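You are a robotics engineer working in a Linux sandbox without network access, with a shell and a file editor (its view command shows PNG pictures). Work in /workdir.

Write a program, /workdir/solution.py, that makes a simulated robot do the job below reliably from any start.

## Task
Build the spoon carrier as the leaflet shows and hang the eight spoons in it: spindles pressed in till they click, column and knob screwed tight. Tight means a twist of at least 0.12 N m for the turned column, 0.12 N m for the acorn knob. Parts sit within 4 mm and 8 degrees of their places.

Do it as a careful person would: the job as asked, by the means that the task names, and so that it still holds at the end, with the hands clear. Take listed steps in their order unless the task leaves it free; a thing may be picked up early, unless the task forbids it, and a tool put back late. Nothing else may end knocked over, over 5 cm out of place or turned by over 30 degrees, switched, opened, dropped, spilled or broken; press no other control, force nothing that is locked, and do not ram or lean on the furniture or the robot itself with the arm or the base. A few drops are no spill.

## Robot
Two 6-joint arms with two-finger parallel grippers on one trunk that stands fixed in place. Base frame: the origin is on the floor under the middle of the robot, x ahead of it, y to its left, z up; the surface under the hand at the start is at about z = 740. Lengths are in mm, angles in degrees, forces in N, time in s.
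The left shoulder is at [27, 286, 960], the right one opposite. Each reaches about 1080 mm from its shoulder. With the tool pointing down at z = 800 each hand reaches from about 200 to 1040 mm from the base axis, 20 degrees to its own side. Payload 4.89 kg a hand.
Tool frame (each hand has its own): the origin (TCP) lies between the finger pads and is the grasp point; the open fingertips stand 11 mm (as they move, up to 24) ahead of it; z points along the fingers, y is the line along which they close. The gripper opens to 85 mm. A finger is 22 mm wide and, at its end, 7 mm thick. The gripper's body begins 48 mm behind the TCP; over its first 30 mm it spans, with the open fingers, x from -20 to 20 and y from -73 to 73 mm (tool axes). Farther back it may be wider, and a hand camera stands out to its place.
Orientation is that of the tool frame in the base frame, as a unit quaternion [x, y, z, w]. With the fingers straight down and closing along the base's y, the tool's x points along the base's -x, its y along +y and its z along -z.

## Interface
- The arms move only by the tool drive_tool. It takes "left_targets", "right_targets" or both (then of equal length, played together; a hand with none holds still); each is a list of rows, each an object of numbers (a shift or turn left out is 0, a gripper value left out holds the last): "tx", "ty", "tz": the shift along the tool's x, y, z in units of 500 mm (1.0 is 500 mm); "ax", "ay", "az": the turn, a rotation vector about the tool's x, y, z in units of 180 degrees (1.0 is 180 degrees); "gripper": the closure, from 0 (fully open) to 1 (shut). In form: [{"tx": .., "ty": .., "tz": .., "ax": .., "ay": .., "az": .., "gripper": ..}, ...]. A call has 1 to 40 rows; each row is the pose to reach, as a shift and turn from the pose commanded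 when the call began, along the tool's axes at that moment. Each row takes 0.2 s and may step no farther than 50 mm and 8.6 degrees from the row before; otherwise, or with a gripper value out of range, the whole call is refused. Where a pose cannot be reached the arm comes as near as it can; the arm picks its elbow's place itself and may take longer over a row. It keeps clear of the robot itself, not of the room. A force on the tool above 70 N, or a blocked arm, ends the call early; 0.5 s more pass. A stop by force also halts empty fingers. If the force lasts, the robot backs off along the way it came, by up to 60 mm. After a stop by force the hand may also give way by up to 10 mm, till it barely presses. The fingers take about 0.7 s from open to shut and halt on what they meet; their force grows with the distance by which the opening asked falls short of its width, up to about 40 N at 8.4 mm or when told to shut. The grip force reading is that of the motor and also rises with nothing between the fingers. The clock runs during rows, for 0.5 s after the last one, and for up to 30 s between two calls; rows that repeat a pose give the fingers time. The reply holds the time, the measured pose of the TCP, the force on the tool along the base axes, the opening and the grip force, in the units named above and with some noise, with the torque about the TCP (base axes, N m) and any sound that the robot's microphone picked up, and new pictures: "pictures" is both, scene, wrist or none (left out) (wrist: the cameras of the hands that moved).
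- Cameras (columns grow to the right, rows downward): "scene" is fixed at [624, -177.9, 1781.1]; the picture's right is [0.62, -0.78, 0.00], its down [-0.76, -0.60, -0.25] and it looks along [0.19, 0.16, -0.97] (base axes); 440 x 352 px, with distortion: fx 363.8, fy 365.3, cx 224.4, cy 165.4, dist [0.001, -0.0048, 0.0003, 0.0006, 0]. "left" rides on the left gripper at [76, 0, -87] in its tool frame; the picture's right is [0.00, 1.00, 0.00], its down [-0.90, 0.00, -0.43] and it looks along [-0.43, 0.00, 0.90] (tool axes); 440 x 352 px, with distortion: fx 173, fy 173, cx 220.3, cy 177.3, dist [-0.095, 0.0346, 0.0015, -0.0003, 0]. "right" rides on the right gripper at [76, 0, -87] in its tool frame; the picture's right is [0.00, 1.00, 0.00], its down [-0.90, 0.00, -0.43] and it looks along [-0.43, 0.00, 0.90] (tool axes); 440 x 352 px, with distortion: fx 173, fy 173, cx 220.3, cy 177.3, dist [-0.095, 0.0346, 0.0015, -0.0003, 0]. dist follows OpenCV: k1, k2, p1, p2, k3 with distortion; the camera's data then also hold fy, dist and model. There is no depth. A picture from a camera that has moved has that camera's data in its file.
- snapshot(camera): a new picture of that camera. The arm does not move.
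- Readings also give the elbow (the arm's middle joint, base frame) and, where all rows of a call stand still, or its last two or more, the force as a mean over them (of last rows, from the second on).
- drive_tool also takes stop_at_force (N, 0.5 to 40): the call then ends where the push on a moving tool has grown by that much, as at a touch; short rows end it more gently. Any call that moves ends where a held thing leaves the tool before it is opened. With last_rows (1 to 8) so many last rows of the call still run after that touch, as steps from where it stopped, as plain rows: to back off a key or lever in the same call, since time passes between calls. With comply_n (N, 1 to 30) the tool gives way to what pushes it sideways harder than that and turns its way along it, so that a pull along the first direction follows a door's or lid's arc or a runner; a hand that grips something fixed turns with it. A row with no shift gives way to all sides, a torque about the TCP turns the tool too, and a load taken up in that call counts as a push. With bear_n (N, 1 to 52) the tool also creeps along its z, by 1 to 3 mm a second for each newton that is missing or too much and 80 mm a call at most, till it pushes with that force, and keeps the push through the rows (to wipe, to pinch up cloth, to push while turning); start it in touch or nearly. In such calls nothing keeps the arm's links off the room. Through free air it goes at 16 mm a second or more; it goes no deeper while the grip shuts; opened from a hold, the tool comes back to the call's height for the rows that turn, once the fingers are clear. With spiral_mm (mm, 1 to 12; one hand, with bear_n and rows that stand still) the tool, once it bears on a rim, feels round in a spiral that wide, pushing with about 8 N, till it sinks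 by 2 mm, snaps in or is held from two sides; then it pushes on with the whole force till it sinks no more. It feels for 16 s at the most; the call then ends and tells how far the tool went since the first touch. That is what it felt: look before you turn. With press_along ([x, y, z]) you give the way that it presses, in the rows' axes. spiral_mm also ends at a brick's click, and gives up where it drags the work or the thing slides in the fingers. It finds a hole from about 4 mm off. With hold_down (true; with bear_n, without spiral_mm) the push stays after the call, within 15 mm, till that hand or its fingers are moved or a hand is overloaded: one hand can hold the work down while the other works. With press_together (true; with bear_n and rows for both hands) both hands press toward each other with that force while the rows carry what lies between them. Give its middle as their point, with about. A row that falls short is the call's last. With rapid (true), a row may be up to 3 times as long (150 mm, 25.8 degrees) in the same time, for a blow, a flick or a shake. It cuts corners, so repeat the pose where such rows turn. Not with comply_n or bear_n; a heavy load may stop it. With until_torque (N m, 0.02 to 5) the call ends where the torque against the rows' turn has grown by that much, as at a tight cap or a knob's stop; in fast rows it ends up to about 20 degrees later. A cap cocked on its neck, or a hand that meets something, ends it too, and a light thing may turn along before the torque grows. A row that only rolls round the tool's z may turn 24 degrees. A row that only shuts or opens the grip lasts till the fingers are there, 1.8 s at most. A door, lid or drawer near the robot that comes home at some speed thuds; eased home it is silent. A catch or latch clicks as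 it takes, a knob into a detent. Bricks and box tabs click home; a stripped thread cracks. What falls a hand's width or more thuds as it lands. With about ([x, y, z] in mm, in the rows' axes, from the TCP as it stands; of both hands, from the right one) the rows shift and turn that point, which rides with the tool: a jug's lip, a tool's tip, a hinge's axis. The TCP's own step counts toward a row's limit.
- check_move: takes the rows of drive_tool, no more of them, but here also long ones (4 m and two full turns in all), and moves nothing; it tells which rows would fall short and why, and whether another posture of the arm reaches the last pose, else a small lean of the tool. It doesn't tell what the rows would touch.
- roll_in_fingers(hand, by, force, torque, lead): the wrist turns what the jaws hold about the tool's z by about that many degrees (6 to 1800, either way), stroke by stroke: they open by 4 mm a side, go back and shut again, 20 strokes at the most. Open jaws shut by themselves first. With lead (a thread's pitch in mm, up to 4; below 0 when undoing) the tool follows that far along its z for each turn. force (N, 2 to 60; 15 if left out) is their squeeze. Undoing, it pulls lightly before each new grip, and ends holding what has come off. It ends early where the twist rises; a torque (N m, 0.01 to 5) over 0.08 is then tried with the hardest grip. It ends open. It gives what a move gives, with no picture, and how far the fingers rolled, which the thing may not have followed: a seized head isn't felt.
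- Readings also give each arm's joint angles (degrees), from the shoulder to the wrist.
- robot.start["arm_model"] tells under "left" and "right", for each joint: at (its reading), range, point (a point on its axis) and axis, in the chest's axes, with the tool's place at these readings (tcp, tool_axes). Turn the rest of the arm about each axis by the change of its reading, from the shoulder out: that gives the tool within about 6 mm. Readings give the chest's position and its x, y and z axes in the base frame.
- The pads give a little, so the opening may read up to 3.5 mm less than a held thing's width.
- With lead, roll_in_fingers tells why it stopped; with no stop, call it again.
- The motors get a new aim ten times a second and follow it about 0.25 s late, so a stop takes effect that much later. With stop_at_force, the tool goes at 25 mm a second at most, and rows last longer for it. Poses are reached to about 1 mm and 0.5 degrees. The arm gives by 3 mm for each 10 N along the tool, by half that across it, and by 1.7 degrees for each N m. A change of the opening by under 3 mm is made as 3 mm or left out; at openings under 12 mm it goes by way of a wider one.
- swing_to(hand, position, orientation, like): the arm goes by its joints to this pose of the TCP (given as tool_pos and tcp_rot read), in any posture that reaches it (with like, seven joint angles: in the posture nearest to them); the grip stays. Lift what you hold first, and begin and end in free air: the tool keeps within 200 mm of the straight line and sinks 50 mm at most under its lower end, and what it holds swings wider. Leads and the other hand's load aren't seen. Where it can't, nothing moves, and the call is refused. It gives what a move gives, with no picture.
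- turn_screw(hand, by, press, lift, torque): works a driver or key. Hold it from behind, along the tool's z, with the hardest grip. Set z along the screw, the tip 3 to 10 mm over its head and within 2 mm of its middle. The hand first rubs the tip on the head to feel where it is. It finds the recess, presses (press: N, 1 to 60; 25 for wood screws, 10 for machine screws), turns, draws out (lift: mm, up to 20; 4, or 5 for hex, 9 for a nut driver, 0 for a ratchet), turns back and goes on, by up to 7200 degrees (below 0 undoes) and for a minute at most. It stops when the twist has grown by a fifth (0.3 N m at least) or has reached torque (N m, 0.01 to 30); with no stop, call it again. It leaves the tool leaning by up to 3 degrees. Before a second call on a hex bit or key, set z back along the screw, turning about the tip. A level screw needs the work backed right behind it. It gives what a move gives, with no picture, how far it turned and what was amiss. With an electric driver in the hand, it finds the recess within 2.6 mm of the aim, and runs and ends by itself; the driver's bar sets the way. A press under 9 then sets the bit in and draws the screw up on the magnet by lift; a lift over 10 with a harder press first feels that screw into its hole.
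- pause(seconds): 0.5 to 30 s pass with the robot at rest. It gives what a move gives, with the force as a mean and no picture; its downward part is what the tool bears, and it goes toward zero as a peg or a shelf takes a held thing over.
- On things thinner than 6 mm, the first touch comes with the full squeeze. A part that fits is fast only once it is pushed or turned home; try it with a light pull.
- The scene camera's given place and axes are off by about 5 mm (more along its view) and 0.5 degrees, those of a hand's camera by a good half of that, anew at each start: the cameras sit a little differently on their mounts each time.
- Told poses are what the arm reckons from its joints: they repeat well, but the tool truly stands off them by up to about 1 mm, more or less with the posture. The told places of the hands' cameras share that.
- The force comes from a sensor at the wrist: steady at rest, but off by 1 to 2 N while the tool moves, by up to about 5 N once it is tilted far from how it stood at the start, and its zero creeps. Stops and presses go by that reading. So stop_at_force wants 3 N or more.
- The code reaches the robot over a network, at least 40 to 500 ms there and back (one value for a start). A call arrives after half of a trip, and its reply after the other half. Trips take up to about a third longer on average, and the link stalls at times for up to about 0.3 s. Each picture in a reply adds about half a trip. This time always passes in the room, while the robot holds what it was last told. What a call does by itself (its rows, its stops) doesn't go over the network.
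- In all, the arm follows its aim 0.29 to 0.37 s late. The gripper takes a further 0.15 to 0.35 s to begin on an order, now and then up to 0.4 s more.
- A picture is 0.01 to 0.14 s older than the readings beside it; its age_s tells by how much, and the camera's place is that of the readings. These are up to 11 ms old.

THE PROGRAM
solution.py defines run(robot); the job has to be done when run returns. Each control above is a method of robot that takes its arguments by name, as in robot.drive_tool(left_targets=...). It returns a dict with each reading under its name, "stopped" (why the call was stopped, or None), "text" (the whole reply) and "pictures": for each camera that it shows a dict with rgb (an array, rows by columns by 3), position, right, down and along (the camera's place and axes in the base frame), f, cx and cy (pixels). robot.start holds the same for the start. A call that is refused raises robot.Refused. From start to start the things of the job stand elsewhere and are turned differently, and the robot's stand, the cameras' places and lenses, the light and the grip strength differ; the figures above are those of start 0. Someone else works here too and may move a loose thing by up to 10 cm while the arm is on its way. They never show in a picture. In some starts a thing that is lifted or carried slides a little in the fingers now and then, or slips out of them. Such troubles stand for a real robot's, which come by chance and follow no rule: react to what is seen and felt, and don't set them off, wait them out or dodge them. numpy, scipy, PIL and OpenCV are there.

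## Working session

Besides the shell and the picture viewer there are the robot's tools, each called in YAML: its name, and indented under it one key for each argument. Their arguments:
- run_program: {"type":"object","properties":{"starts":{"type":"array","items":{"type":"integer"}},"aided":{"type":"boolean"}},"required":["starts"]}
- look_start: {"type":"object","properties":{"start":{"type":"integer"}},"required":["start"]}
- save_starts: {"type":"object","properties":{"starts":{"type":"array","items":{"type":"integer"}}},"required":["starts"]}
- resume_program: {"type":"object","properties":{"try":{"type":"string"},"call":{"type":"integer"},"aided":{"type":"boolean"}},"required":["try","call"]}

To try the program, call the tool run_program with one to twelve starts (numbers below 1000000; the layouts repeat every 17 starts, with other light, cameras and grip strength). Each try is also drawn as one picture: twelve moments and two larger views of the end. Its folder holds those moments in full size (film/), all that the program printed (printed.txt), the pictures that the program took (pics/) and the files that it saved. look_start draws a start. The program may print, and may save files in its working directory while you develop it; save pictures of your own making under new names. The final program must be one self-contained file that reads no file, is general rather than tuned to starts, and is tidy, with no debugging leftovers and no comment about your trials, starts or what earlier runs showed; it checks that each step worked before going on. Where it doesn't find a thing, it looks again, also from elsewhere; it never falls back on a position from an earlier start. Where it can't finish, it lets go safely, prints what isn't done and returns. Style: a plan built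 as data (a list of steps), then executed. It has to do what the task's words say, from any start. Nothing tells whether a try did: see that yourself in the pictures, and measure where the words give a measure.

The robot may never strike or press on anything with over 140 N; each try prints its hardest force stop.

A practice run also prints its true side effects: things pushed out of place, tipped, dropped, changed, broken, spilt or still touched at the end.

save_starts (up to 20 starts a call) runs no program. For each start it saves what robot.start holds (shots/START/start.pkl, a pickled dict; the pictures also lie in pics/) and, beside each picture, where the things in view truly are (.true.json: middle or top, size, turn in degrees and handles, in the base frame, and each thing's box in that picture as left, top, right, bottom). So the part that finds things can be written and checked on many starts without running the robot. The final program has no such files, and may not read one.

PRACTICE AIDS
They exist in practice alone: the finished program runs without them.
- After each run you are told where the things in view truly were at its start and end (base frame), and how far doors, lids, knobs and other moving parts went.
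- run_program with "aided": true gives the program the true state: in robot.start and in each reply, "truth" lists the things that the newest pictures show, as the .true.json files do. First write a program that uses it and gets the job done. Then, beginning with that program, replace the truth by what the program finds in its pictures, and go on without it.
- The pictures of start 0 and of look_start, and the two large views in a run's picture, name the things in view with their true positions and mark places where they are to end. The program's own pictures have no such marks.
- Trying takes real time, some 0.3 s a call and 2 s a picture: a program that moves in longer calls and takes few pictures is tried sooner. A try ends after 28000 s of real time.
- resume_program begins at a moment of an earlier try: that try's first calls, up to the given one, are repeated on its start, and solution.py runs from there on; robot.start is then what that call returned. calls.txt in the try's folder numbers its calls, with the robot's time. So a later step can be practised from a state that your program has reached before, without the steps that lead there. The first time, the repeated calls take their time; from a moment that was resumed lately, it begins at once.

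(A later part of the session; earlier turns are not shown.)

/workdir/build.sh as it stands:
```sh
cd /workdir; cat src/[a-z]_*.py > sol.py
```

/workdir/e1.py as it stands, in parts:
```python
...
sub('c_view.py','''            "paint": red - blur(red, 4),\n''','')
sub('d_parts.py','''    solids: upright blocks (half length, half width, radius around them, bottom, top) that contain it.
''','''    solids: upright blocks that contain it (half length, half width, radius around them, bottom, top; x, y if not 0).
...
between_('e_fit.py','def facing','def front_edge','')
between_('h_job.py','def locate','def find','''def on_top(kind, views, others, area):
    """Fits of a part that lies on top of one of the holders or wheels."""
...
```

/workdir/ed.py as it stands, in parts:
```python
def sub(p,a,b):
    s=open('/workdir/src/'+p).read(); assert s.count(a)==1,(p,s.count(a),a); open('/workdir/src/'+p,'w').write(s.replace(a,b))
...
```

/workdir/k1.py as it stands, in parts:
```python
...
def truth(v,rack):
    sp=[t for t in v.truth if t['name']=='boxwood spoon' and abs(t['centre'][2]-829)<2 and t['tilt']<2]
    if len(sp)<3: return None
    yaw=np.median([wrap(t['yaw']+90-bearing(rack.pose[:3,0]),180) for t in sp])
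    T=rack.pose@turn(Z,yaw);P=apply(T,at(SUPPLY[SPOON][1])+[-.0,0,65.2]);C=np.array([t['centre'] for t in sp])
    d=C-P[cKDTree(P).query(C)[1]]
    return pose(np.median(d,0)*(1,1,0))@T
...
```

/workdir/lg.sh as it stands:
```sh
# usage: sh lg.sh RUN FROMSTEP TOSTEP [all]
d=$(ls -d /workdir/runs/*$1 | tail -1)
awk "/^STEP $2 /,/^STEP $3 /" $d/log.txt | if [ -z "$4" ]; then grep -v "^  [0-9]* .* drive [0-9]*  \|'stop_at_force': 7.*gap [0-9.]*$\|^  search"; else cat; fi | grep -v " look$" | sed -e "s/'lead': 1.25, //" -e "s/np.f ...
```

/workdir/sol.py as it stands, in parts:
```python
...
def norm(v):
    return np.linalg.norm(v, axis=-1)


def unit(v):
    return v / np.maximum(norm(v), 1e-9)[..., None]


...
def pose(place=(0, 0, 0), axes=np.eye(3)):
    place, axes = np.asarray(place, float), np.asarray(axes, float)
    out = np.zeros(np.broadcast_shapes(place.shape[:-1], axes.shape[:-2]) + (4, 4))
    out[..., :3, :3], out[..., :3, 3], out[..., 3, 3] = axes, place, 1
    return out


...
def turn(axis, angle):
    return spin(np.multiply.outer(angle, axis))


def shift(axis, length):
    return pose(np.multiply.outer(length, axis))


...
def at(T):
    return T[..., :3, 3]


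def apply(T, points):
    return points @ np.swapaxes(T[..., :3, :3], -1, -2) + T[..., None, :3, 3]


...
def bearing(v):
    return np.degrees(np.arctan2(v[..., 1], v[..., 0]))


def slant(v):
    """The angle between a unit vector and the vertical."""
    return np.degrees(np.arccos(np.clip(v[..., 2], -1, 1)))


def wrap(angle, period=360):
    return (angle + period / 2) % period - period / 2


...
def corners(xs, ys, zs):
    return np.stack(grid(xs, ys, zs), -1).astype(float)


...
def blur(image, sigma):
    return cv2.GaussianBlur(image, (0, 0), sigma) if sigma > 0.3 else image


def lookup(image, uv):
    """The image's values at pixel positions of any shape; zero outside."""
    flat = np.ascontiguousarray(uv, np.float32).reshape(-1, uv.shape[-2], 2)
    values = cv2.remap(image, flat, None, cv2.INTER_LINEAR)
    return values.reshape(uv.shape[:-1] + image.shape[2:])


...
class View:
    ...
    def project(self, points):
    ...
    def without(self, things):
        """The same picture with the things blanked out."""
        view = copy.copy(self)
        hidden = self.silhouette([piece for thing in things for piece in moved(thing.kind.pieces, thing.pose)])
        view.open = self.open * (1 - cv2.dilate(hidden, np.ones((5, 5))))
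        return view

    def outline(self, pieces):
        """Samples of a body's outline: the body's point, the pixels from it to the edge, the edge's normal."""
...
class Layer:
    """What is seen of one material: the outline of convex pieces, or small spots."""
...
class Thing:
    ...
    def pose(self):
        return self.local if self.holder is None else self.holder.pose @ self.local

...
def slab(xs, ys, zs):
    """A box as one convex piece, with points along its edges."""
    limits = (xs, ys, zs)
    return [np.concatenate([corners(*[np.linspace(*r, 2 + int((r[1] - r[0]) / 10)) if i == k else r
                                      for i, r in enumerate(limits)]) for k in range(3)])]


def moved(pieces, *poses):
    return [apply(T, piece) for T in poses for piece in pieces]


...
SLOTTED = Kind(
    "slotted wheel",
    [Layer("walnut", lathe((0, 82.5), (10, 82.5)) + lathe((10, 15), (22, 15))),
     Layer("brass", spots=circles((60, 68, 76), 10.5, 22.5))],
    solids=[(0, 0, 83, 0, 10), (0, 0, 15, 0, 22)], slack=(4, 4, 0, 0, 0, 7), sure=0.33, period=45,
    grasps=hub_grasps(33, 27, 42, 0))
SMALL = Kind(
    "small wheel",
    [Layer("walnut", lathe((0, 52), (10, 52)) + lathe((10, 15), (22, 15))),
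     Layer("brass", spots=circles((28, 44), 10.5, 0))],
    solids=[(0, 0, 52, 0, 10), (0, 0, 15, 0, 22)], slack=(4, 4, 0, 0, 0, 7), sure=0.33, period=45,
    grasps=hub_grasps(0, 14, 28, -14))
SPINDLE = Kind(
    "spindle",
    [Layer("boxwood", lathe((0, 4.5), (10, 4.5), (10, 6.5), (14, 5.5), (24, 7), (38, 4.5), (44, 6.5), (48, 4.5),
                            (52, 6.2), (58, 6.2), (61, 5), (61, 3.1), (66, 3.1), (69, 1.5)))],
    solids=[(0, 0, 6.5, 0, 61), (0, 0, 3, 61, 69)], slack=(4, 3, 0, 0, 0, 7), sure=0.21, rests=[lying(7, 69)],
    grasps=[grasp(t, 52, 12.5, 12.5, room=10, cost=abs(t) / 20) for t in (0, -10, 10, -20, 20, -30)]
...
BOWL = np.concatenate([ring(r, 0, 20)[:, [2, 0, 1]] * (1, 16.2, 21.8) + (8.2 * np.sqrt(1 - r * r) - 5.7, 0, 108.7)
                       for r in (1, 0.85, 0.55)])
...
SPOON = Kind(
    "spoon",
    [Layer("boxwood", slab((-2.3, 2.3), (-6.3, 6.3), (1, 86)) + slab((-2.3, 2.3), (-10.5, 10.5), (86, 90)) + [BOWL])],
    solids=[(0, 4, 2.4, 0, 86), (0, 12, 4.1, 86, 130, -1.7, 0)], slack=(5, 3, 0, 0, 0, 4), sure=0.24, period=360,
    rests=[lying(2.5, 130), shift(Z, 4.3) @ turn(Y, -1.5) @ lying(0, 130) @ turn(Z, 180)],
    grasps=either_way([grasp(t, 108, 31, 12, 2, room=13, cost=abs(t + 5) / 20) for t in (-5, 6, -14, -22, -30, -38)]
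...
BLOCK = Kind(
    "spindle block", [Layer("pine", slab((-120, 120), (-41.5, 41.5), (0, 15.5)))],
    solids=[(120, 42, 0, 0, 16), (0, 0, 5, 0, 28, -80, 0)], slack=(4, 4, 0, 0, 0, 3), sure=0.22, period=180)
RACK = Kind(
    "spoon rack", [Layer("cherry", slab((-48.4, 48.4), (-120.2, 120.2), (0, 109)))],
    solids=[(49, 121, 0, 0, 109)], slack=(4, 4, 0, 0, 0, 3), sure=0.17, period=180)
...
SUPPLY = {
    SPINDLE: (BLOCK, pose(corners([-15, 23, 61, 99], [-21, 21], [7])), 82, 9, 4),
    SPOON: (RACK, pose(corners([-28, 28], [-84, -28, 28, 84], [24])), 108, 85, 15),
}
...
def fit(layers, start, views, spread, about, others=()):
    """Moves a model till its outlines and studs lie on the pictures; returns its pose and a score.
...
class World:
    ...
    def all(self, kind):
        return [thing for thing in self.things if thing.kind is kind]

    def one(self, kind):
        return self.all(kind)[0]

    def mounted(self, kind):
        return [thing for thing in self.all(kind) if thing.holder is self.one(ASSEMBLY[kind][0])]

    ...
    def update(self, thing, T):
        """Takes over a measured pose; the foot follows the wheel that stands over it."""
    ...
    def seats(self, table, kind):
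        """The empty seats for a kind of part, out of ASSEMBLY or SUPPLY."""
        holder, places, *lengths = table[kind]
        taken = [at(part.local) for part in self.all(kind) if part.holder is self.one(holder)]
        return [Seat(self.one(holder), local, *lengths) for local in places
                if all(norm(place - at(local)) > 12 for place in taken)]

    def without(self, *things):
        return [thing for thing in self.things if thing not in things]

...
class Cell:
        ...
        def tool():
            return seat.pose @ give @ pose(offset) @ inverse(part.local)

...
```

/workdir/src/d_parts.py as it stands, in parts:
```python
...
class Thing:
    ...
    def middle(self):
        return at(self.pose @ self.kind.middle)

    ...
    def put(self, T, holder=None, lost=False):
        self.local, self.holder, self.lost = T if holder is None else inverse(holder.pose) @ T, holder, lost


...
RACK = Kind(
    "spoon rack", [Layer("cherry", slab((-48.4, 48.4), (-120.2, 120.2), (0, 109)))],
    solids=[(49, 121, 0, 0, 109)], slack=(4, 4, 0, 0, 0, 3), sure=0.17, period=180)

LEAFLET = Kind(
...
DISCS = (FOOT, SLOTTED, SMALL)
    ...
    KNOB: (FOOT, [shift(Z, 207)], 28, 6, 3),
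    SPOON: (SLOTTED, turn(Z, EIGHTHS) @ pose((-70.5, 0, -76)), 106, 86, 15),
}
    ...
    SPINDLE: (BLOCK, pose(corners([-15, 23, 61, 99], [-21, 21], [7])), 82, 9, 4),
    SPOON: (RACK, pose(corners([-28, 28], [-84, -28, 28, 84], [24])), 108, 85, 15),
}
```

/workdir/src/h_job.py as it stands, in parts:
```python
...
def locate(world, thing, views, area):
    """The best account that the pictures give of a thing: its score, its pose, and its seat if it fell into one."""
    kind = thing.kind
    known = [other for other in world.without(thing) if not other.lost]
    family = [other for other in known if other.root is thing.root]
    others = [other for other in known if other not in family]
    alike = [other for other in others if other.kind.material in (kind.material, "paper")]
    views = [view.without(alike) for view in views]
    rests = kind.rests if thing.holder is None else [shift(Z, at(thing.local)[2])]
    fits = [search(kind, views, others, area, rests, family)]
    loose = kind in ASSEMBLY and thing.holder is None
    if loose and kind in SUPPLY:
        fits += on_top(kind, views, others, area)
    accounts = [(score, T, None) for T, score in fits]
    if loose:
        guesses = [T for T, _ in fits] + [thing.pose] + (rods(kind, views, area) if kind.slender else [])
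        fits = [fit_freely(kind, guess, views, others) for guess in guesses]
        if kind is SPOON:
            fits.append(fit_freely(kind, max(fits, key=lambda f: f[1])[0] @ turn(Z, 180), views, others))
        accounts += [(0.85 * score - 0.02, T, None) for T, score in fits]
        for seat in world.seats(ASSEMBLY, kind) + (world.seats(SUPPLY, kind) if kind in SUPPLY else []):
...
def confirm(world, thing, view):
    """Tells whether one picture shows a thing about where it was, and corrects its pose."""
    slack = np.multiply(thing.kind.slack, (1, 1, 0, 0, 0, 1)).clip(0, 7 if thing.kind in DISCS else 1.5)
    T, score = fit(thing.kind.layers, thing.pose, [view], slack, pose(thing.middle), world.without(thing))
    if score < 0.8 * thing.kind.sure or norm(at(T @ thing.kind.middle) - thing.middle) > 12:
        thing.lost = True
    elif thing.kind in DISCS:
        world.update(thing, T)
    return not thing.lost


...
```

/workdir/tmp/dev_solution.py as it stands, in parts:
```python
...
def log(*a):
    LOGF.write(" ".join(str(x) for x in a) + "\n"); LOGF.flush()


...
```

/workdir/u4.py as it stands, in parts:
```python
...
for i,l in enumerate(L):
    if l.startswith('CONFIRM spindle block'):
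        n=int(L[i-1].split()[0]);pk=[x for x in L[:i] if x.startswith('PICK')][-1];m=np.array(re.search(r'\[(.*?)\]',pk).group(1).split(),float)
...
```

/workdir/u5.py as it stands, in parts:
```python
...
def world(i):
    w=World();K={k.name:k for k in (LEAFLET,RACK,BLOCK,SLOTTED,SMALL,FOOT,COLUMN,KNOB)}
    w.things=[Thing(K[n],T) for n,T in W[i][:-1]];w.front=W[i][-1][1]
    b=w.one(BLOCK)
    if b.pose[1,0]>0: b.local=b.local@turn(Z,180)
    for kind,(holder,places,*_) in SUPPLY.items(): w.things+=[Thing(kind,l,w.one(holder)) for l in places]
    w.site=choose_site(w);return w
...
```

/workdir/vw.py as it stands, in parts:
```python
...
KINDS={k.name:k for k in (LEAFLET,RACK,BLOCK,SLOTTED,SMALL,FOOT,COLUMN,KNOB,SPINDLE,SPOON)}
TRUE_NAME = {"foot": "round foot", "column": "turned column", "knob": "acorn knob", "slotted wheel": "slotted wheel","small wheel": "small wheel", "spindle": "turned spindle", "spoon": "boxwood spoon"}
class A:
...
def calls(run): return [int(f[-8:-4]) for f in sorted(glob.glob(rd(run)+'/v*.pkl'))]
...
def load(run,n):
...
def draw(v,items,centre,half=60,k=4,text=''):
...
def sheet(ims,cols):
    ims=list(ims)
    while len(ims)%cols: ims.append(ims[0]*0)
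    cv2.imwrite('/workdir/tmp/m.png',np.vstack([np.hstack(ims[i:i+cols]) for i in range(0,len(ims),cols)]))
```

```bash
cd /workdir; export OMP_NUM_THREADS=1; cat > k4.py <<'E'
from vw import *
G=pickle.load(open('tmp/racks.pkl','rb'))
accR=[];accW=[];accS=[]
xs,ys=np.meshgrid(np.arange(-14,14.01,.125),np.arange(-14,14.01,.125))
P=np.stack([xs,ys,0*xs],-1)
for run,fv,cv,Tt in G:
    for n in cv[2:8]:
        v,w,_=load(run,n)
        for seat in w.seats(SUPPLY,SPOON):
            T=Tt@seat.local@shift(Z,85)
            if slant(unit(v.eye-at(T)))<22 and norm(v.eye-at(T))<200:
                uv=v.project(apply(T,P))
                if lookup(v.open,uv).min()>.9: accR.append(lookup(v.grey,uv))
for run in sorted({g[0] for g in G})[-24:]:
    for n in calls(run)[14:44]:
        v,w,_=load(run,n);s=w.one(SLOTTED)
        if s.holder is None or not isinstance(s.holder,Thing) or w.mounted(SPOON) or w.mounted(SMALL): continue
        T0,sc=fit(SLOTTED.layers,s.pose,[v],(2,2,0,0,0,3),pose(s.middle),w.without(s))
        if sc<.5: continue
        for k in range(8):
            T=T0@turn(Z,45*k)@pose((-70,0,10))
            if slant(unit(v.eye-at(T)))<20 and norm(v.eye-at(T))<220:
                uv=v.project(apply(T,P))
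                if lookup(v.open,uv).min()>.9: accW.append(lookup(v.grey,uv))
ims=[]
for a in (accR,accW):
    m=np.median([x/np.median(x) for x in a],0);print(len(a))
    print('x',m[100:125].mean(0)[::8].round(2)*100);print('y',m[:,100:125].mean(1)[::8].round(2)*100)
    im=cv2.resize((m*150).clip(0,255).astype(np.uint8),None,fx=2,fy=2);im=np.dstack([im]*3)
    im[225,::16]=(0,0,255);im[::16,225]=(0,0,255);ims.append(im)
sheet(ims,2)
E
time python k4.py
```

```text
15
x [109. 105. 101.  99.  98.  97. 100. 104.  93.  72.  61.  51.  44.  43.  42.  42.  31.  39.  61.  82.  94.  94.  98. 103. 105. 107. 111. 112. 113.]
y [112. 112. 112. 113. 113. 100.  88.  89.  75.  44.  43.  44.  43.  44.  42.  41.  40.  38.  36.  42.  50.  51.  55.  88.  93. 110. 117. 115. 115.]
31
x [139. 123. 106. 100. 101. 103. 105. 107. 108.  97.  70.  60.  86. 118. 131. 132. 135. 136. 132. 102.  80.  92.  99. 104. 106. 107. 109. 110. 110.]
y [ 94.  93.  95.  98. 102. 100.  84.  76.  98. 122. 130. 129. 130. 128. 125. 124. 124. 123. 120. 109.  89.  71.  77.  90.  96.  98. 100. 103. 104.]
real	0m41.200s
user	0m38.179s
sys	0m0.815s
```

View /workdir/tmp/m.png

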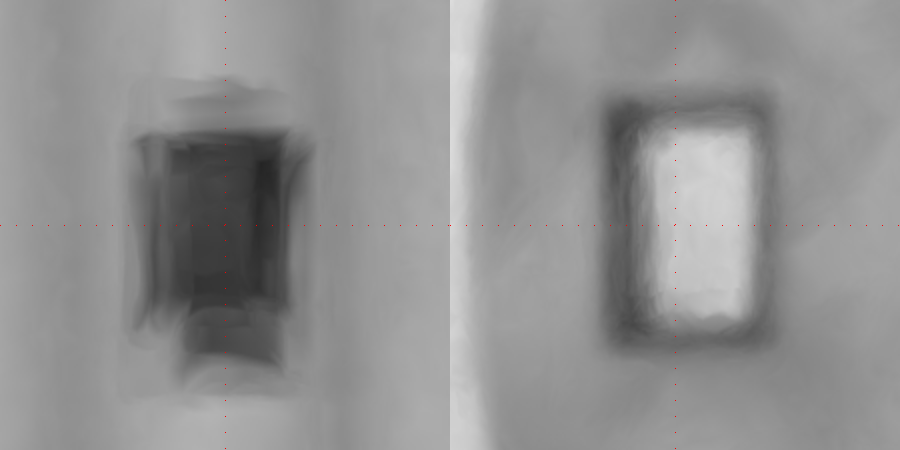

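```bash
cd /workdir; export OMP_NUM_THREADS=1; cat > k5.py <<'E'
from vw import *
import re
rows=[]
for f in sorted(glob.glob('runs/0[2-4]*/log.txt')):
    run=f[5:-8];L=open(f).read().split('\n');look=None;spoon=False;first=None
    for l in L:
        if l.startswith('PICK'): spoon=l.startswith('PICK spoon') and l.endswith('slotted wheel');k=0
        m=re.match(r'\s+(\d+) look',l)
        if m: look=int(m.group(1));first=None
        if l.startswith('CONFIRM'): cw=l.startswith('CONFIRM slotted')
        m=re.match(r"\s+\d+ \d+s . drive \d+ \{'stop_at_force': 4\} \[([^\]]*)\]",l)
        if m and first is None: first=np.array(m.group(1).split(),float)
        if l.startswith('SETTLE') and spoon and cw and first is not None:
            d=pickle.load(open(f'runs/{run}/v{look:04d}.pkl','rb'));tr=d['truth'];tr=(tr['things'] if isinstance(tr,dict) else tr) or []
            held=[t for t in d['world']['things'] if isinstance(t[2],str)]
            if not held: continue
            T=held[0][5];mid=at(T@SPOON.middle)
            sp=[t for t in tr if t['name']=='boxwood spoon' and norm(mid-t['centre'])<15];wh=[t for t in tr if t['name']=='slotted wheel']
            if not sp or not wh: continue
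            p=np.array(sp[0]['centre'])+first-at(d['tool'])-wh[0]['centre']
            r=norm(p[:2]);tg=np.radians(wrap(bearing(p)-wh[0]['yaw'],45))*r
            e=(sp[0]['centre']-mid)@T[:3,:3]
            rows.append((l.split()[1]=='True',r,tg,sp[0]['tilt'],k,*e,wrap(sp[0]['yaw']-90-bearing(p),180)));k+=1
R=np.array(rows);pickle.dump(R,open('tmp/k5.pkl','wb'));print(len(R))
F=R[R[:,4]==0];print('first',len(F),F[:,0].mean(),'r',F[:,1].mean(),F[:,1].std(),'t',F[:,2].mean(),F[:,2].std(),'in hand',F[:,5:8].mean(0),F[:,5:8].std(0),'tilt',np.bincount(F[:,3].astype(int)))
for r in range(62,77):
    s=R[(abs(R[:,1]-r)<=.5)&(abs(R[:,2])<2)&(R[:,3]<2)];print(r,len(s),s[:,0].mean().round(2) if len(s) else '')
for t in range(-5,6):
    s=R[(abs(R[:,2]-t)<=.5)&(abs(R[:,1]-70)<2)&(R[:,3]<2)];print(t,len(s),s[:,0].mean().round(2) if len(s) else '')
E
time python k5.py
```

```text
570
first 375 0.784 r 70.6774907868717 2.289431386101492 t -0.06437689675146309 1.51393558809218 in hand [ 0.1 -0.3 -0.1] [2.  0.9 0.9] tilt [273  53  36   5   4   3   0   0   0   0   1]
62 9 0.0
63 12 0.0
64 5 0.0
65 7 0.0
66 4 0.0
67 3 0.33
68 20 0.95
69 38 1.0
70 53 1.0
71 65 0.98
72 73 0.95
73 39 0.56
74 24 0.29
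75 15 0.13
76 1 0.0
-5 0 
-4 1 1.0
-3 8 1.0
-2 38 0.92
-1 61 1.0
0 65 0.98
1 44 1.0
2 19 1.0
3 4 0.75
4 0 
5 0 
real	0m1.125s
user	0m0.686s
sys	0m0.145s
```

```bash
cd /workdir; export OMP_NUM_THREADS=1; cat > k2.py <<'E'
from vw import *
G=pickle.load(open('tmp/racks.pkl','rb'))
D=[]
for run,fv,cv,T in G[::2]:
    for n in fv+cv[:2]:
        v,w,_=load(run,n);rack=w.one(RACK)
        L=Layer('boxwood',moved([BOWL],*[p.local for p in w.things if p.holder is rack]))
        T2,s=fit([L],T@shift(X,2),[v],(2,2,0,0,0,1),pose(at(T)),[o for o in w.things if o.root is not rack])
        if s>.3: D.append((v,T2,[s for s in w.all(SPOON) if s.holder is w.one(RACK)],w,blur(v.maps['cherry'],1.0)))
print(len(D))
def sc(pieces):
    out=[]
    for v,T,sp,w,im in D:
        P,o,nn=v.outline(moved(pieces,T));uv=v.project(P)+o
        seen=(lookup(v.open,uv[None])[0]>.9)
        if seen.sum()>10: out.append((lookup(im,(uv-1.3*nn)[None])[0]-lookup(im,(uv+1.3*nn)[None])[0])[seen].mean())
    return float(np.mean(out))
def model(p):
    a1,a2,b1,b2,A1,A2,H,w1,w2=p
    return slab((-a1,a2),(-b1,b2),(H-6,H))+slab((-A1,A2),(-b1,b2),(0,10))+slab((-w1,w2),(-b1,b2),(0,H-6))
p=np.array([48.4,48.4,120.2,120.2,55,55,109,46,46]);print(sc(RACK.pieces),sc(model(p)))
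for it in range(2):
  for i in range(9):
    c=[(sc(model(p+np.eye(9)[i]*d)),d) for d in (-2,-1,-.5,0,.5,1,2)]
    p=p+np.eye(9)[i]*max(c)[1];print(i,p[i],[round(x[0],3) for x in c])
print(p)
E
time python k2.py
```

```text
163
0.28386858105659485 0.32638031244277954
0 49.4 [0.297, 0.308, 0.316, 0.326, 0.335, 0.341, 0.336]
1 46.4 [0.372, 0.364, 0.353, 0.341, 0.328, 0.316, 0.298]
2 120.2 [0.346, 0.363, 0.369, 0.372, 0.37, 0.365, 0.351]
3 120.7 [0.344, 0.36, 0.367, 0.372, 0.373, 0.37, 0.359]
4 57.0 [0.332, 0.35, 0.361, 0.373, 0.383, 0.392, 0.399]
5 54.0 [0.399, 0.399, 0.399, 0.399, 0.399, 0.399, 0.399]
6 109.0 [0.361, 0.39, 0.397, 0.399, 0.396, 0.388, 0.359]
7 48.0 [0.39, 0.394, 0.396, 0.399, 0.403, 0.408, 0.417]
8 44.0 [0.417, 0.417, 0.417, 0.417, 0.417, 0.417, 0.417]
0 49.4 [0.392, 0.406, 0.413, 0.417, 0.416, 0.409, 0.389]
1 46.4 [0.376, 0.404, 0.413, 0.417, 0.416, 0.409, 0.386]
2 120.2 [0.39, 0.408, 0.415, 0.417, 0.415, 0.409, 0.392]
3 120.7 [0.395, 0.411, 0.416, 0.417, 0.414, 0.409, 0.395]
4 57.0 [0.39, 0.41, 0.415, 0.417, 0.415, 0.409, 0.391]
5 52.0 [0.417, 0.417, 0.417, 0.417, 0.417, 0.417, 0.417]
6 109.0 [0.378, 0.407, 0.415, 0.417, 0.414, 0.405, 0.377]
7 49.0 [0.399, 0.408, 0.412, 0.417, 0.42, 0.422, 0.416]
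8 42.0 [0.422, 0.422, 0.422, 0.422, 0.422, 0.422, 0.422]
[ 49.4  46.4 120.2 120.7  57.   52.  109.   49.   42. ]
real	0m47.762s
user	0m40.120s
sys	0m1.679s
```

```bash
cd /workdir; export OMP_NUM_THREADS=1; cp -r src src_old6; cat ed.py; cat > tmp/e.py <<'E'
from ed import *
sub('d_parts.py','''    "spoon rack", [Layer("cherry", slab((-48.4, 48.4), (-120.2, 120.2), (0, 109)))],
    solids=[(49, 121, 0, 0, 109)], slack=(4, 4, 0, 0, 0, 3), sure=0.17, period=180)''',
'''    "spoon rack",
    [Layer("cherry", slab((-48, 48), (-120.3, 120.3), (0, 109)) + slab((-55.5, 55.5), (-120.3, 120.3), (0, 10)))],
    solids=[(49, 121, 0, 0, 109), (56, 121, 0, 0, 10)], slack=(4, 4, 0, 0, 0, 3), sure=0.17, period=180)''')
sub('d_parts.py','pose((-70.5, 0, -76))','pose((-68.3, 0, -76))')
sub('d_parts.py','corners([-28, 28], [-84','corners([-26.5, 29.5], [-84')
sub('h_job.py','''    slack = np.multiply(thing.kind.slack, (1, 1, 0, 0, 0, 1)).clip(0, 7 if thing.kind in DISCS else 1.5)
    T, score = fit(thing.kind.layers, thing.pose, [view], slack, pose(thing.middle), world.without(thing))
    if score < 0.8 * thing.kind.sure or norm(at(T @ thing.kind.middle) - thing.middle) > 12:
        thing.lost = True
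    elif thing.kind in DISCS:
        world.update(thing, T)
''','''    kind = thing.kind
    spoons = [spoon for spoon in world.all(SPOON) if spoon.holder is thing and kind is RACK]
    bowls = [Layer("boxwood", moved([BOWL], *[spoon.local for spoon in spoons]), weight=2)] if spoons else []
    exact = kind in DISCS or bool(bowls)
    slack = np.multiply(kind.slack, (1, 1, 0, 0, 0, 1)).clip(0, 7 if exact else 1.5)
    T, score = fit(kind.layers + bowls, thing.pose, [view], slack, pose(thing.middle), world.without(thing, *spoons))
    if score < 0.8 * kind.sure or norm(at(T @ kind.middle) - thing.middle) > 12:
        thing.lost = True
    elif exact:
        world.update(thing, T)
''')
E
python tmp/e.py; sh build.sh; cat > k3.py <<'E'
from vw import *
G=pickle.load(open('tmp/racks.pkl','rb'))[int(sys.argv[1])::2]
R=[];rng=np.random.default_rng(0)
OLD=corners([-28,28],[-84,-28,28,84],[24])
def err(T,Tt):
    d=(apply(T,at(SUPPLY[SPOON][1]))-apply(Tt,OLD))@Tt[:3,:3]-[2.3,0,0]
    return d[np.argmax(norm(d)),:2]
def get(run,n):
    v,w,_=load(run,n);rack=w.one(RACK)
    for s in w.all(SPOON):
        if s.holder is rack: s.local=shift(X,1.5)@s.local
    return v,w,rack
for run,fv,cv,Tt in G:
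    vs=[load(run,n)[0] for n in fv];_,w,rack=get(run,fv[-1])
    area=np.repeat(rack.middle[:2],2)+(-140,140,-140,140)
    s,T,_=locate(w,rack,vs,area);R.append(('find',run,fv[-1],err(T,Tt),s,0,True))
    for n in cv[:8]:
        v,w,rack=get(run,n)
        T1=truth_=None
        import k1;T1=k1.truth(v,rack)
        if T1 is not None and norm(at(T1)-at(Tt))>3 or norm(at(rack.pose)-at(Tt))>12: continue
        ns=sum(s.holder is rack for s in w.all(SPOON))
        for name,T0 in (('chain',T),('off',Tt@turn(Z,rng.uniform(0,360))@shift(X,6)@turn(Z,0))):
            if name=='off': T0=pose(at(T0)-at(Tt))@Tt@turn(Z,rng.normal(0,1))
            rack.put(T0);ok=confirm(w,rack,v);R.append((name,run,n,err(rack.pose,Tt),0,ns,ok))
            if name=='chain': T=rack.pose
        a=rng.uniform(0,360);rack.put(pose(turn(Z,a)[:3,0]*rng.uniform(60,100))@Tt);R.append(('moved',run,n,np.zeros(2),0,ns,confirm(w,rack,v)))
pickle.dump(R,open(f'tmp/k3_{sys.argv[1]}.pkl','wb'))
E
(python k3.py 0 & python k3.py 1; wait); cat > tmp/q.py <<'E'
import pickle,numpy as np
np.set_printoptions(precision=1,suppress=True,linewidth=170)
R=sum([pickle.load(open(f'tmp/k3_{i}.pkl','rb')) for i in (0,1)],[])
for name in ('find','chain','off','moved'):
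    S=[r for r in R if r[0]==name];E=np.array([r[3] for r in S]);d=np.hypot(*E.T)
    print(name,len(S),'ok',np.mean([r[6] for r in S]).round(3),np.percentile(d,[50,80,90,95,99,100]),'mean',E.mean(0),'sd',E.std(0))
    if name!='moved': print('   ',[(S[i][1],S[i][2],S[i][5],E[i].round(1).tolist()) for i in np.argsort(-d)[:4]])
E
python tmp/q.py
```

```text
def sub(p,a,b):
    s=open('/workdir/src/'+p).read(); assert s.count(a)==1,(p,s.count(a),a); open('/workdir/src/'+p,'w').write(s.replace(a,b))
def between_(p,a,z,b):
    s=open('/workdir/src/'+p).read(); i=s.index(a); j=s.index(z,i); open('/workdir/src/'+p,'w').write(s[:i]+b+s[j:])
find 84 ok 1.0 [1.9 2.5 3.  3.4 4.3 4.8] mean [-0.4  0.7] sd [1.5 1.3]
    [('049_start155', 330, 0, [-3.1, 3.7]), ('033_start100', 104, 0, [-2.0, 3.8]), ('033_start105', 152, 0, [-3.5, 2.2]), ('032_start88', 1018, 0, [-3.4, -1.3])]
chain 467 ok 1.0 [1.8 2.6 3.1 3.3 4.1 6.2] mean [0.2 0.5] sd [1.5 1.3]
    [('033_start105', 419, 2, [-5.1, 3.6]), ('033_start105', 399, 2, [-5.0, 2.4]), ('033_start97', 412, 1, [4.1, 2.0]), ('033_start104', 270, 3, [3.3, 3.1])]
off 467 ok 1.0 [1.8 2.6 3.1 3.3 4.2 7.4] mean [0.1 0.5] sd [1.6 1.3]
    [('032_start93', 1236, 0, [-7.4, -0.7]), ('033_start105', 419, 2, [-5.4, 4.1]), ('033_start105', 399, 2, [-4.4, 3.4]), ('033_start97', 412, 1, [4.1, 2.1])]
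moved 467 ok 0.06 [0. 0. 0. 0. 0. 0.] mean [0. 0.] sd [0. 0.]
```

```bash
cd /workdir; export OMP_NUM_THREADS=1; cat > k6.py <<'E'
from vw import *
G=pickle.load(open('tmp/racks.pkl','rb'))[int(sys.argv[1])::2]
R=[];rng=np.random.default_rng(0)
for run,fv,cv,Tt in G:
    for n in cv[:8]:
        v,w,_=load(run,n);rack=w.one(RACK);sp=[s for s in w.all(SPOON) if s.holder is rack]
        if not sp or norm(at(rack.pose)-at(Tt))>12: continue
        aim=at(v.tool@shift(Z,57));s=min(sp,key=lambda s:norm(at(s.pose)+108*Z-aim))
        tr=[t for t in v.truth if t['name']=='boxwood spoon' and norm(s.middle-t['centre'])<12 and t['tilt']<3]
        if not tr or norm(at(s.pose)+108*Z-aim)>20: continue
        e=lambda off:((s.middle-tr[0]['centre'])@s.pose[:3,:3]-[off,0,0])[:2]
        row=[e(0)]
        for q in sp: q.local=shift(X,1.5)@q.local
        T0=rack.pose.copy()
        others=w.without(rack,*sp)
        for own,wt,which,slack in ((1,2,sp,(4,4,0,0,0,3)),(1,2,sp,(4,4,0,0,0,1)),(1,6,sp,(4,4,0,0,0,1)),(0,1,sp,(4,4,0,0,0,1)),(0,1,[s],(4,4,0,0,0,0))):
            T,sc=fit(RACK.layers*own+[Layer('boxwood',moved([BOWL],*[q.local for q in which]),weight=wt)],T0,[v],slack,pose(at(T0)),others)
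            rack.put(T);row.append(e(2.3))
        R.append((run,n,v.hand,len(sp),row))
pickle.dump(R,open(f'tmp/k6_{sys.argv[1]}.pkl','wb'))
E
(python k6.py 0 & python k6.py 1; wait); cat > tmp/q.py <<'E'
import pickle,numpy as np
np.set_printoptions(precision=2,suppress=True,linewidth=170)
R=sum([pickle.load(open(f'tmp/k6_{i}.pkl','rb')) for i in (0,1)],[])
E=np.array([r[4] for r in R]);print(len(E))
for i in range(E.shape[1]):
    d=np.abs(E[:,i,0]);print(i,np.percentile(d,[50,80,90,95,99,100]),'mean',E[:,i].mean(0),'sd',E[:,i].std(0),[(R[j][:4]) for j in np.argsort(-d)[:2]])
for h in ('left','right'): print(h,E[[r[2]==h for r in R]].mean(0).tolist()[3])
E
python tmp/q.py
```

```text
452
0 [0.96 1.6  2.11 2.69 6.48 7.63] mean [0.09 0.63] sd [1.56 1.42] [('049_start151', 388, 'right', 7), ('049_start151', 492, 'right', 7)]
1 [0.73 1.54 1.92 2.39 3.5  5.69] mean [0.16 0.43] sd [1.21 1.18] [('033_start105', 399, 'right', 2), ('033_start105', 419, 'right', 2)]
2 [0.73 1.5  1.92 2.34 3.4  4.23] mean [0.17 0.43] sd [1.17 1.19] [('032_start90', 1307, 'right', 8), ('033_start105', 419, 'right', 2)]
3 [0.73 1.52 1.96 2.43 3.46 7.01] mean [0.13 0.43] sd [1.25 1.19] [('049_start156', 535, 'right', 2), ('033_start105', 419, 'right', 2)]
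4 [0.79 1.61 2.16 2.7  4.11 7.84] mean [0.07 0.43] sd [1.39 1.19] [('049_start156', 535, 'right', 2), ('033_start105', 419, 'right', 2)]
5 [0.84 1.81 2.54 3.52 6.94 9.76] mean [0.21 0.46] sd [1.76 1.18] [('049_start156', 535, 'right', 2), ('049_start154', 452, 'right', 2)]
left [1.0726043761362372, 0.9438955113688239]
right [0.06530315983021832, 0.3955637604303818]
```

```bash
cd /workdir; export OMP_NUM_THREADS=1; cat > k7.py <<'E'
from vw import *
import re
C=[]
for f in sorted(glob.glob('runs/0[3-4]*/log.txt')):
    run=f[5:-8];spoon=False
    for l in open(f).read().split('\n'):
        if l.startswith('PICK'): spoon=l.startswith('PICK spoon') and l.endswith('slotted wheel')
        m=re.match(r'\s+(\d+) look',l)
        if m: look=int(m.group(1))
        if l.startswith('CONFIRM slotted') and spoon: C.append((run,look));spoon=False
R=[];ims=[]
for run,n in C[int(sys.argv[1])::2]:
    v,w,arm=load(run,n);s=arm.held
    if s is None: continue
    tr=[t for t in v.truth if t['name']=='boxwood spoon' and norm(s.middle-t['centre'])<15]
    if not tr: continue
    e=lambda T,off:((at(T@SPOON.middle)-tr[0]['centre'])@s.pose[:3,:3]-[off,0,0])
    row=[e(s.pose,0)];sc=[]
    alike=[o for o in w.without(s) if o.kind.material=='boxwood']
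    for view,sp in ((v,(4,1,3,0,0,0)),(v,(4,1,1,0,0,0)),(v,(4,1,2,1,3,0))):
        T,q=fit(SPOON.layers,s.pose@shift(X,2),[view],sp,s.pose@shift(Z,108));row.append(e(T,2.3));sc.append(q)
    R.append((run,n,tr[0]['tilt'],row,sc))
    if len(ims)<12 and (abs(row[0][0])>3.5 or abs(row[2][0])>3): ims.append(draw(v,[(SPOON.layers,T)],s.middle,60,3,f'{run[4:]} {n} {row[0][0]:.1f} {row[3][0]:.1f}'))
if sys.argv[1]=='0': sheet(ims,4)
pickle.dump(R,open(f'tmp/k7_{sys.argv[1]}.pkl','wb'))
E
(python k7.py 0 & python k7.py 1; wait); cat > tmp/q.py <<'E'
import pickle,numpy as np
np.set_printoptions(precision=2,suppress=True,linewidth=170)
R=sum([pickle.load(open(f'tmp/k7_{i}.pkl','rb')) for i in (0,1)],[])
R=[r for r in R if r[2]<3]
E=np.array([r[3] for r in R]);print(len(E),np.percentile([r[4] for r in R],[0,5,50],axis=0))
for i in range(E.shape[1]):
    d=np.abs(E[:,i,0]-np.median(E[:,i,0]));print(i,np.percentile(d,[50,80,90,95,99,100]),'mean',E[:,i].mean(0),'sd',E[:,i].std(0),[(R[j][:2]) for j in np.argsort(-d)[:2]])
E
python tmp/q.py
```

```text
286 [[0.28 0.28 0.31]
 [0.37 0.36 0.39]
 [0.53 0.52 0.57]]
0 [1.05 1.92 2.49 5.32 7.94 8.25] mean [-0.22  0.21  0.16] sd [2.09 0.68 0.88] [('049_start151', 655), ('049_start151', 395)]
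1 [1.76 3.41 4.35 5.33 7.11 8.65] mean [-0.52  0.35  0.65] sd [2.64 1.04 1.76] [('033_start106', 275), ('032_start92', 872)]
2 [1.49 2.77 3.47 4.13 5.51 7.45] mean [-0.31  0.35  0.47] sd [2.14 1.04 0.96] [('032_start92', 872), ('032_start88', 1291)]
3 [1.33 2.61 3.19 3.62 4.46 4.74] mean [ 0.5   0.4  -0.84] sd [1.92 1.01 1.3 ] [('033_start98', 369), ('033_start106', 275)]
```

View /workdir/tmp/m.png

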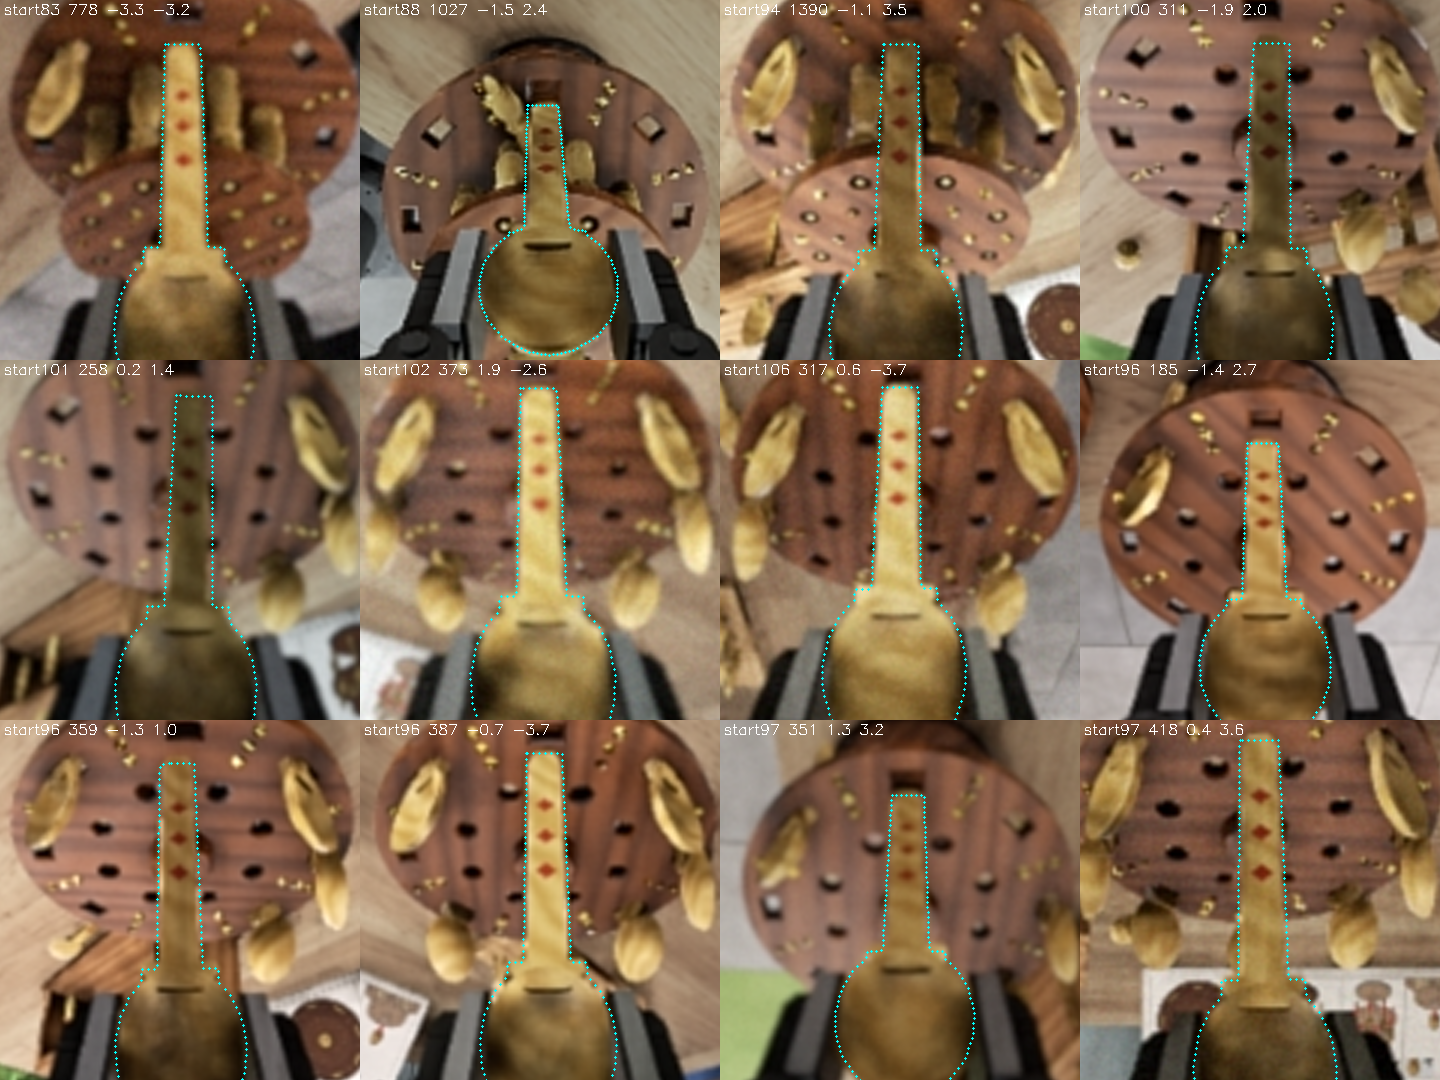

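```bash
cd /workdir; export OMP_NUM_THREADS=1; cat > k8.py <<'E'
from vw import *
import re
C=[];first=[]
for f in sorted(glob.glob('runs/0[3-4]*/log.txt')):
    run=f[5:-8];k=None
    for l in open(f).read().split('\n'):
        m=re.match(r'\s+(\d+) look',l)
        if m: look=int(m.group(1))
        if l.startswith('CONFIRM spindle block'): C.append((run,look))
        if l.startswith('PICK'):
            if k is not None: first.append(k)
            k=0 if l.startswith('PICK spindle') and l.endswith('slotted wheel') else None
        if l.startswith('SETTLE') and k is not None: k+=1
print('settles per spindle',np.bincount(first))
R=[]
for run,n in C[int(sys.argv[1])::2]:
    v,w,_=load(run,n);b=w.one(BLOCK);sp=[s for s in w.all(SPINDLE) if s.holder is b]
    if not sp: continue
    aim=at(v.tool@shift(Z,57));s=min(sp,key=lambda s:norm(at(s.pose)+52*Z-aim))
    tr=[(q,t) for t in v.truth for q in sp if t['name']=='turned spindle' and norm(q.middle-t['centre'])<8 and t['tilt']<3]
    if not tr: continue
    q,t=min(tr,key=lambda a:norm(a[0].middle-s.middle))
    if norm(q.middle-s.middle)>60: continue
    e=lambda:((q.middle-t['centre'])@v.tool[:3,:3])[:2]
    row=[e()];T0=b.pose.copy();others=w.without(b,*sp)
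    for own,wt,oth in ((1,0,w.without(b)),(1,2,others),(0,1,others)):
        T,sc=fit(BLOCK.layers*own+[Layer('boxwood',moved(SPINDLE.pieces[2:],*[x.local for x in sp]),weight=wt)]*bool(wt),T0,[v],(4,4,0,0,0,3),pose(at(T0)),oth)
        b.put(T);row.append(e())
    R.append((run,n,v.hand,len(sp),row))
pickle.dump(R,open(f'tmp/k6_{sys.argv[1]}.pkl','wb'))
E
(python k8.py 0 & python k8.py 1; wait); cat > tmp/q.py <<'E'
import pickle,numpy as np
np.set_printoptions(precision=2,suppress=True,linewidth=170)
R=sum([pickle.load(open(f'tmp/k6_{i}.pkl','rb')) for i in (0,1)],[])
E=np.array([r[4] for r in R]);print(len(E))
for i in range(E.shape[1]):
    d=np.hypot(*E[:,i].T);print(i,np.percentile(d,[50,80,90,95,99,100]),'mean',E[:,i].mean(0),'sd',E[:,i].std(0),[(R[j][:4]) for j in np.argsort(-d)[:2]])
E
python tmp/q.py;  sh lg.sh 049_start112 14 15 | cut -c1-170 | head -60
```

```text
settles per spindle [100 411   1   0   0   0   0   0   5]
settles per spindle [100 411   1   0   0   0   0   0   5]
359
0 [0.98 1.57 1.82 2.58 3.79 6.02] mean [-0.23  0.2 ] sd [0.9  0.96] [('034_start111', 311, 'left', 5), ('034_start111', 735, 'left', 1)]
1 [ 1.83  2.67  3.26  3.89  6.83 10.84] mean [-1.65  0.39] sd [1.4 0.9] [('049_start149', 287, 'left', 1), ('034_start115', 588, 'left', 1)]
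2 [1.34 1.99 2.32 2.68 3.45 4.81] mean [-1.15  0.37] sd [0.82 0.64] [('034_start111', 190, 'left', 6), ('049_start150', 201, 'left', 4)]
3 [1.1  1.63 1.98 2.2  2.93 5.27] mean [-0.8   0.39] sd [0.77 0.62] [('040_start112', 246, 'left', 6), ('034_start111', 311, 'left', 5)]
STEP 14 screw the knob tight call 334 cpu 77
 locate knob [770.6 176.8 764.4] tilt 15 0.36 
FIND knob 0.45 moved [0.9 2.5 5.4] 15.4deg err [0.6 1.8 5.4] tilt 15/0
 locate slotted wheel [692.2 8. 865.5] tilt 0 0.66 
FIND slotted wheel 0.66 moved [-0.8 -0.3 0. ] 1.8deg err [-0.8 -0. 0.5] tilt 0/0 dyaw 0.2
PICK knob left grasp 0 [770.6 176.8 764.4] -> [692.2 8. 947. ] foot
CONFIRM knob [0.41] err [0.6 1.8 5.4] tilt 15/0
 354 931s l drive 10 {sf4} [692.7 8.3 992.8] lean0 F [-0.2 -1. 2.7] Tz0.03 gap 26.9 STOP 5 : force
 355 935s l drive 2 {'bear_n': 8, 'press_along': [0.003967499714892228, 0.007230733217156083, 0.9999659871431399], 'spiral_mm': 4} [692.4 8.4 985.6] lean0 F [ 0.4 -1.5 2.
 TEXT ['=[-0.4, 0.1, -7.3]']
 356 937s l drive 6 {sf4} [692.4 8.3 985.6] lean0 F [ 0.2 -1.1 2.4] Tz0.03 gap 25.8 STOP 4 : force
 357 954s l drive 2 {'bear_n': 8, 'press_along': [0.006811153564100178, 0.0023730987447188046, 0.9999739879564238], 'spiral_mm': 4} [693.1 8.5 985.8] lean1 F [-4.9 -3. 9.
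 TEXT ['=[0.5, 0.2, 0.1]']
SETTLE False [1.2 0.7 5. ]
 363 963s l drive 10 {sf4} [691.7 8.6 991.5] lean0 F [-0.2 -0.5 1.3] Tz0.04 gap 25.8 STOP 5 : force
 364 969s l drive 2 {'bear_n': 8, 'press_along': [0.004377479079989482, 0.0009138912469416141, 0.9999900011898586], 'spiral_mm': 4} [693.1 10. 985.6] lean0 F [ 0.1 -0.3 2
 TEXT ['=[1.3, 1.5, -5.8]']
 365 970s l drive 6 {sf4} [693.1 10.1 985.6] lean0 F [ 0.1 -0.8 1.9] Tz0.02 gap 25.8 STOP 4 : force
 366 988s l drive 2 {'bear_n': 8, 'press_along': [0.0029536485158266172, 0.003357600445546981, 0.9999900011898586], 'spiral_mm': 4} [692.7 10. 985.5] lean0 F [-2.8 -2.1 9
 TEXT ['=[-0.5, -0.1, -0.1]']
SETTLE False [0.7 2. 4.7]
 372 996s l drive 11 {sf4} [694.6 6.4 992.2] lean0 F [-0.3 -1.1 2.3] Tz0.02 gap 25.8 STOP 6 : force
 373 1004s l drive 2 {'bear_n': 8, 'press_along': [0.0029424316839124754, 0.003366205812302044, 0.9999900053271608], 'spiral_mm': 4} [692.5 10. 985.7] lean0 F [-0.4 -1.6 
 TEXT ['=[-2.4, 3.4, -6.6]']
 374 1005s l drive 6 {sf4} [692.4 10. 985.7] lean0 F [ 0. -1.6 2.7] Tz0.03 gap 25.8 STOP 4 : force
 375 1023s l drive 2 {'bear_n': 8, 'press_along': [0.00487583909730979, 0.0028679053591231496, 0.9999840005279828], 'spiral_mm': 4} [692.4 9.9 985.6] lean1 F [-1.5 -6. 9.
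 TEXT ['=[-0.1, 0.0, 0.0]']
SETTLE False [-2.3 4.2 4.8]
 381 1031s l drive 10 {sf4} [689.9 10.1 992.3] lean0 F [ 0.3 -0.8 2.8] Tz0.01 gap 25.8 STOP 5 : force
 382 1035s l drive 2 {'bear_n': 8, 'press_along': [-0.0009275056394941498, 0.0043736688345112065, 0.9999900053271608], 'spiral_mm': 4} [691.8 9.2 985.7] lean0 F [ 0.1 -0.
 TEXT ['=[2.0, -0.9, -6.6]']
 383 1036s l drive 6 {sf4} [691.8 9.2 985.7] lean0 F [-0.1 -0.2 2.1] Tz0.00 gap 25.8 STOP 4 : force
 384 1054s l drive 2 {'bear_n': 8, 'press_along': [-0.0014312414420357214, 0.002438707485032933, 0.9999960021188771], 'spiral_mm': 4} [691.6 9.1 985.6] lean0 F [-3.9 -4. 
 TEXT ['=[-0.2, -0.1, -0.1]']
SETTLE False [ 2.5 -0.1 4.9]
TROUBLE the knob didn't go into its place < screw_on mount carry place
 390 1065s l drive 11 {sf4} [769.9 275.4 778.8] lean1 F [-0.2 -1.3 1.9] Tz0.01 gap 25.8 STOP 8 : force
SETTLE True [0.1 0.4 4.9]
 locate knob [771.3 277.7 757.5] tilt 22 0.30 
FIND knob 0.38 moved [ 1.1 2.4 -6.4] 21.6deg err [ 0.3 2.7 -1.5] tilt 22/0
 locate slotted wheel [690.3 11.8 865.5] tilt 0 0.72 
FIND slotted wheel 0.72 moved [-1.9 3.9 0. ] 1.6deg err [-0.7 0.8 0.5] tilt 0/0 dyaw -0.2
PICK knob left grasp 0 [771.3 277.7 757.5] -> [690.3 11.8 947. ] foot
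CONFIRM knob [0.35] err [ 0.3 2.7 -1.5] tilt 22/0
 411 1106s l drive 11 {sf4} [689.7 12.1 979.4] lean0 F [-0.9 0. 2.1] Tz0.01 gap 26.9 STOP 10 : force
SETTLE True [-0.7 0.3 -2.1]
CONFIRM slotted wheel [0.65] moved [ 0.6 -0.4 0. ] 0.3deg err [-0.1 0.4 0.5] tilt 0/0 dyaw -0.4
 419 1172s l roll_ {'by': 720.0, 'torque': 0.14, 'force': 25} [691.8 11. 977.7] lean1 F [-0.1 -0.4 1.1] Tz0.03 gap 39.1 rolled 720.0
 420 1225s l roll_ {'by': 720.0, 'torque': 0.14, 'force': 25} [691.1 11.3 974.8] lean1 F [-0.6 -0.9 1. ] Tz0.02 gap 39.1 rolled 720.0
 421 1280s l roll_ {'by': 720.0, 'torque': 0.14, 'force': 25} [691.9 10.8 972.1] lean2 F [-0.2 -0.5 1.5] Tz0.02 gap 39.1 rolled 720.0
 422 1297s l roll_ {'by': 234.0, 'torque': 0.14, 'force': 25} [691.9 10.7 971.2] lean2 F [-0.6 -1.5 1.3] Tz0.01 gap 39.1 STOP the twist at the wrist rose to the torque as
 424 1301s l drive 21 {'until_torque': 0.21} [691.7 10.8 971.2] lean2 F [-0.5 -0.4 1.4] Tz0.03 gap 25.8 STOP 7 : the torque grew by the amount asked
TWIST True
STEP 15 hang spoon 1 call 426 cpu 83
```

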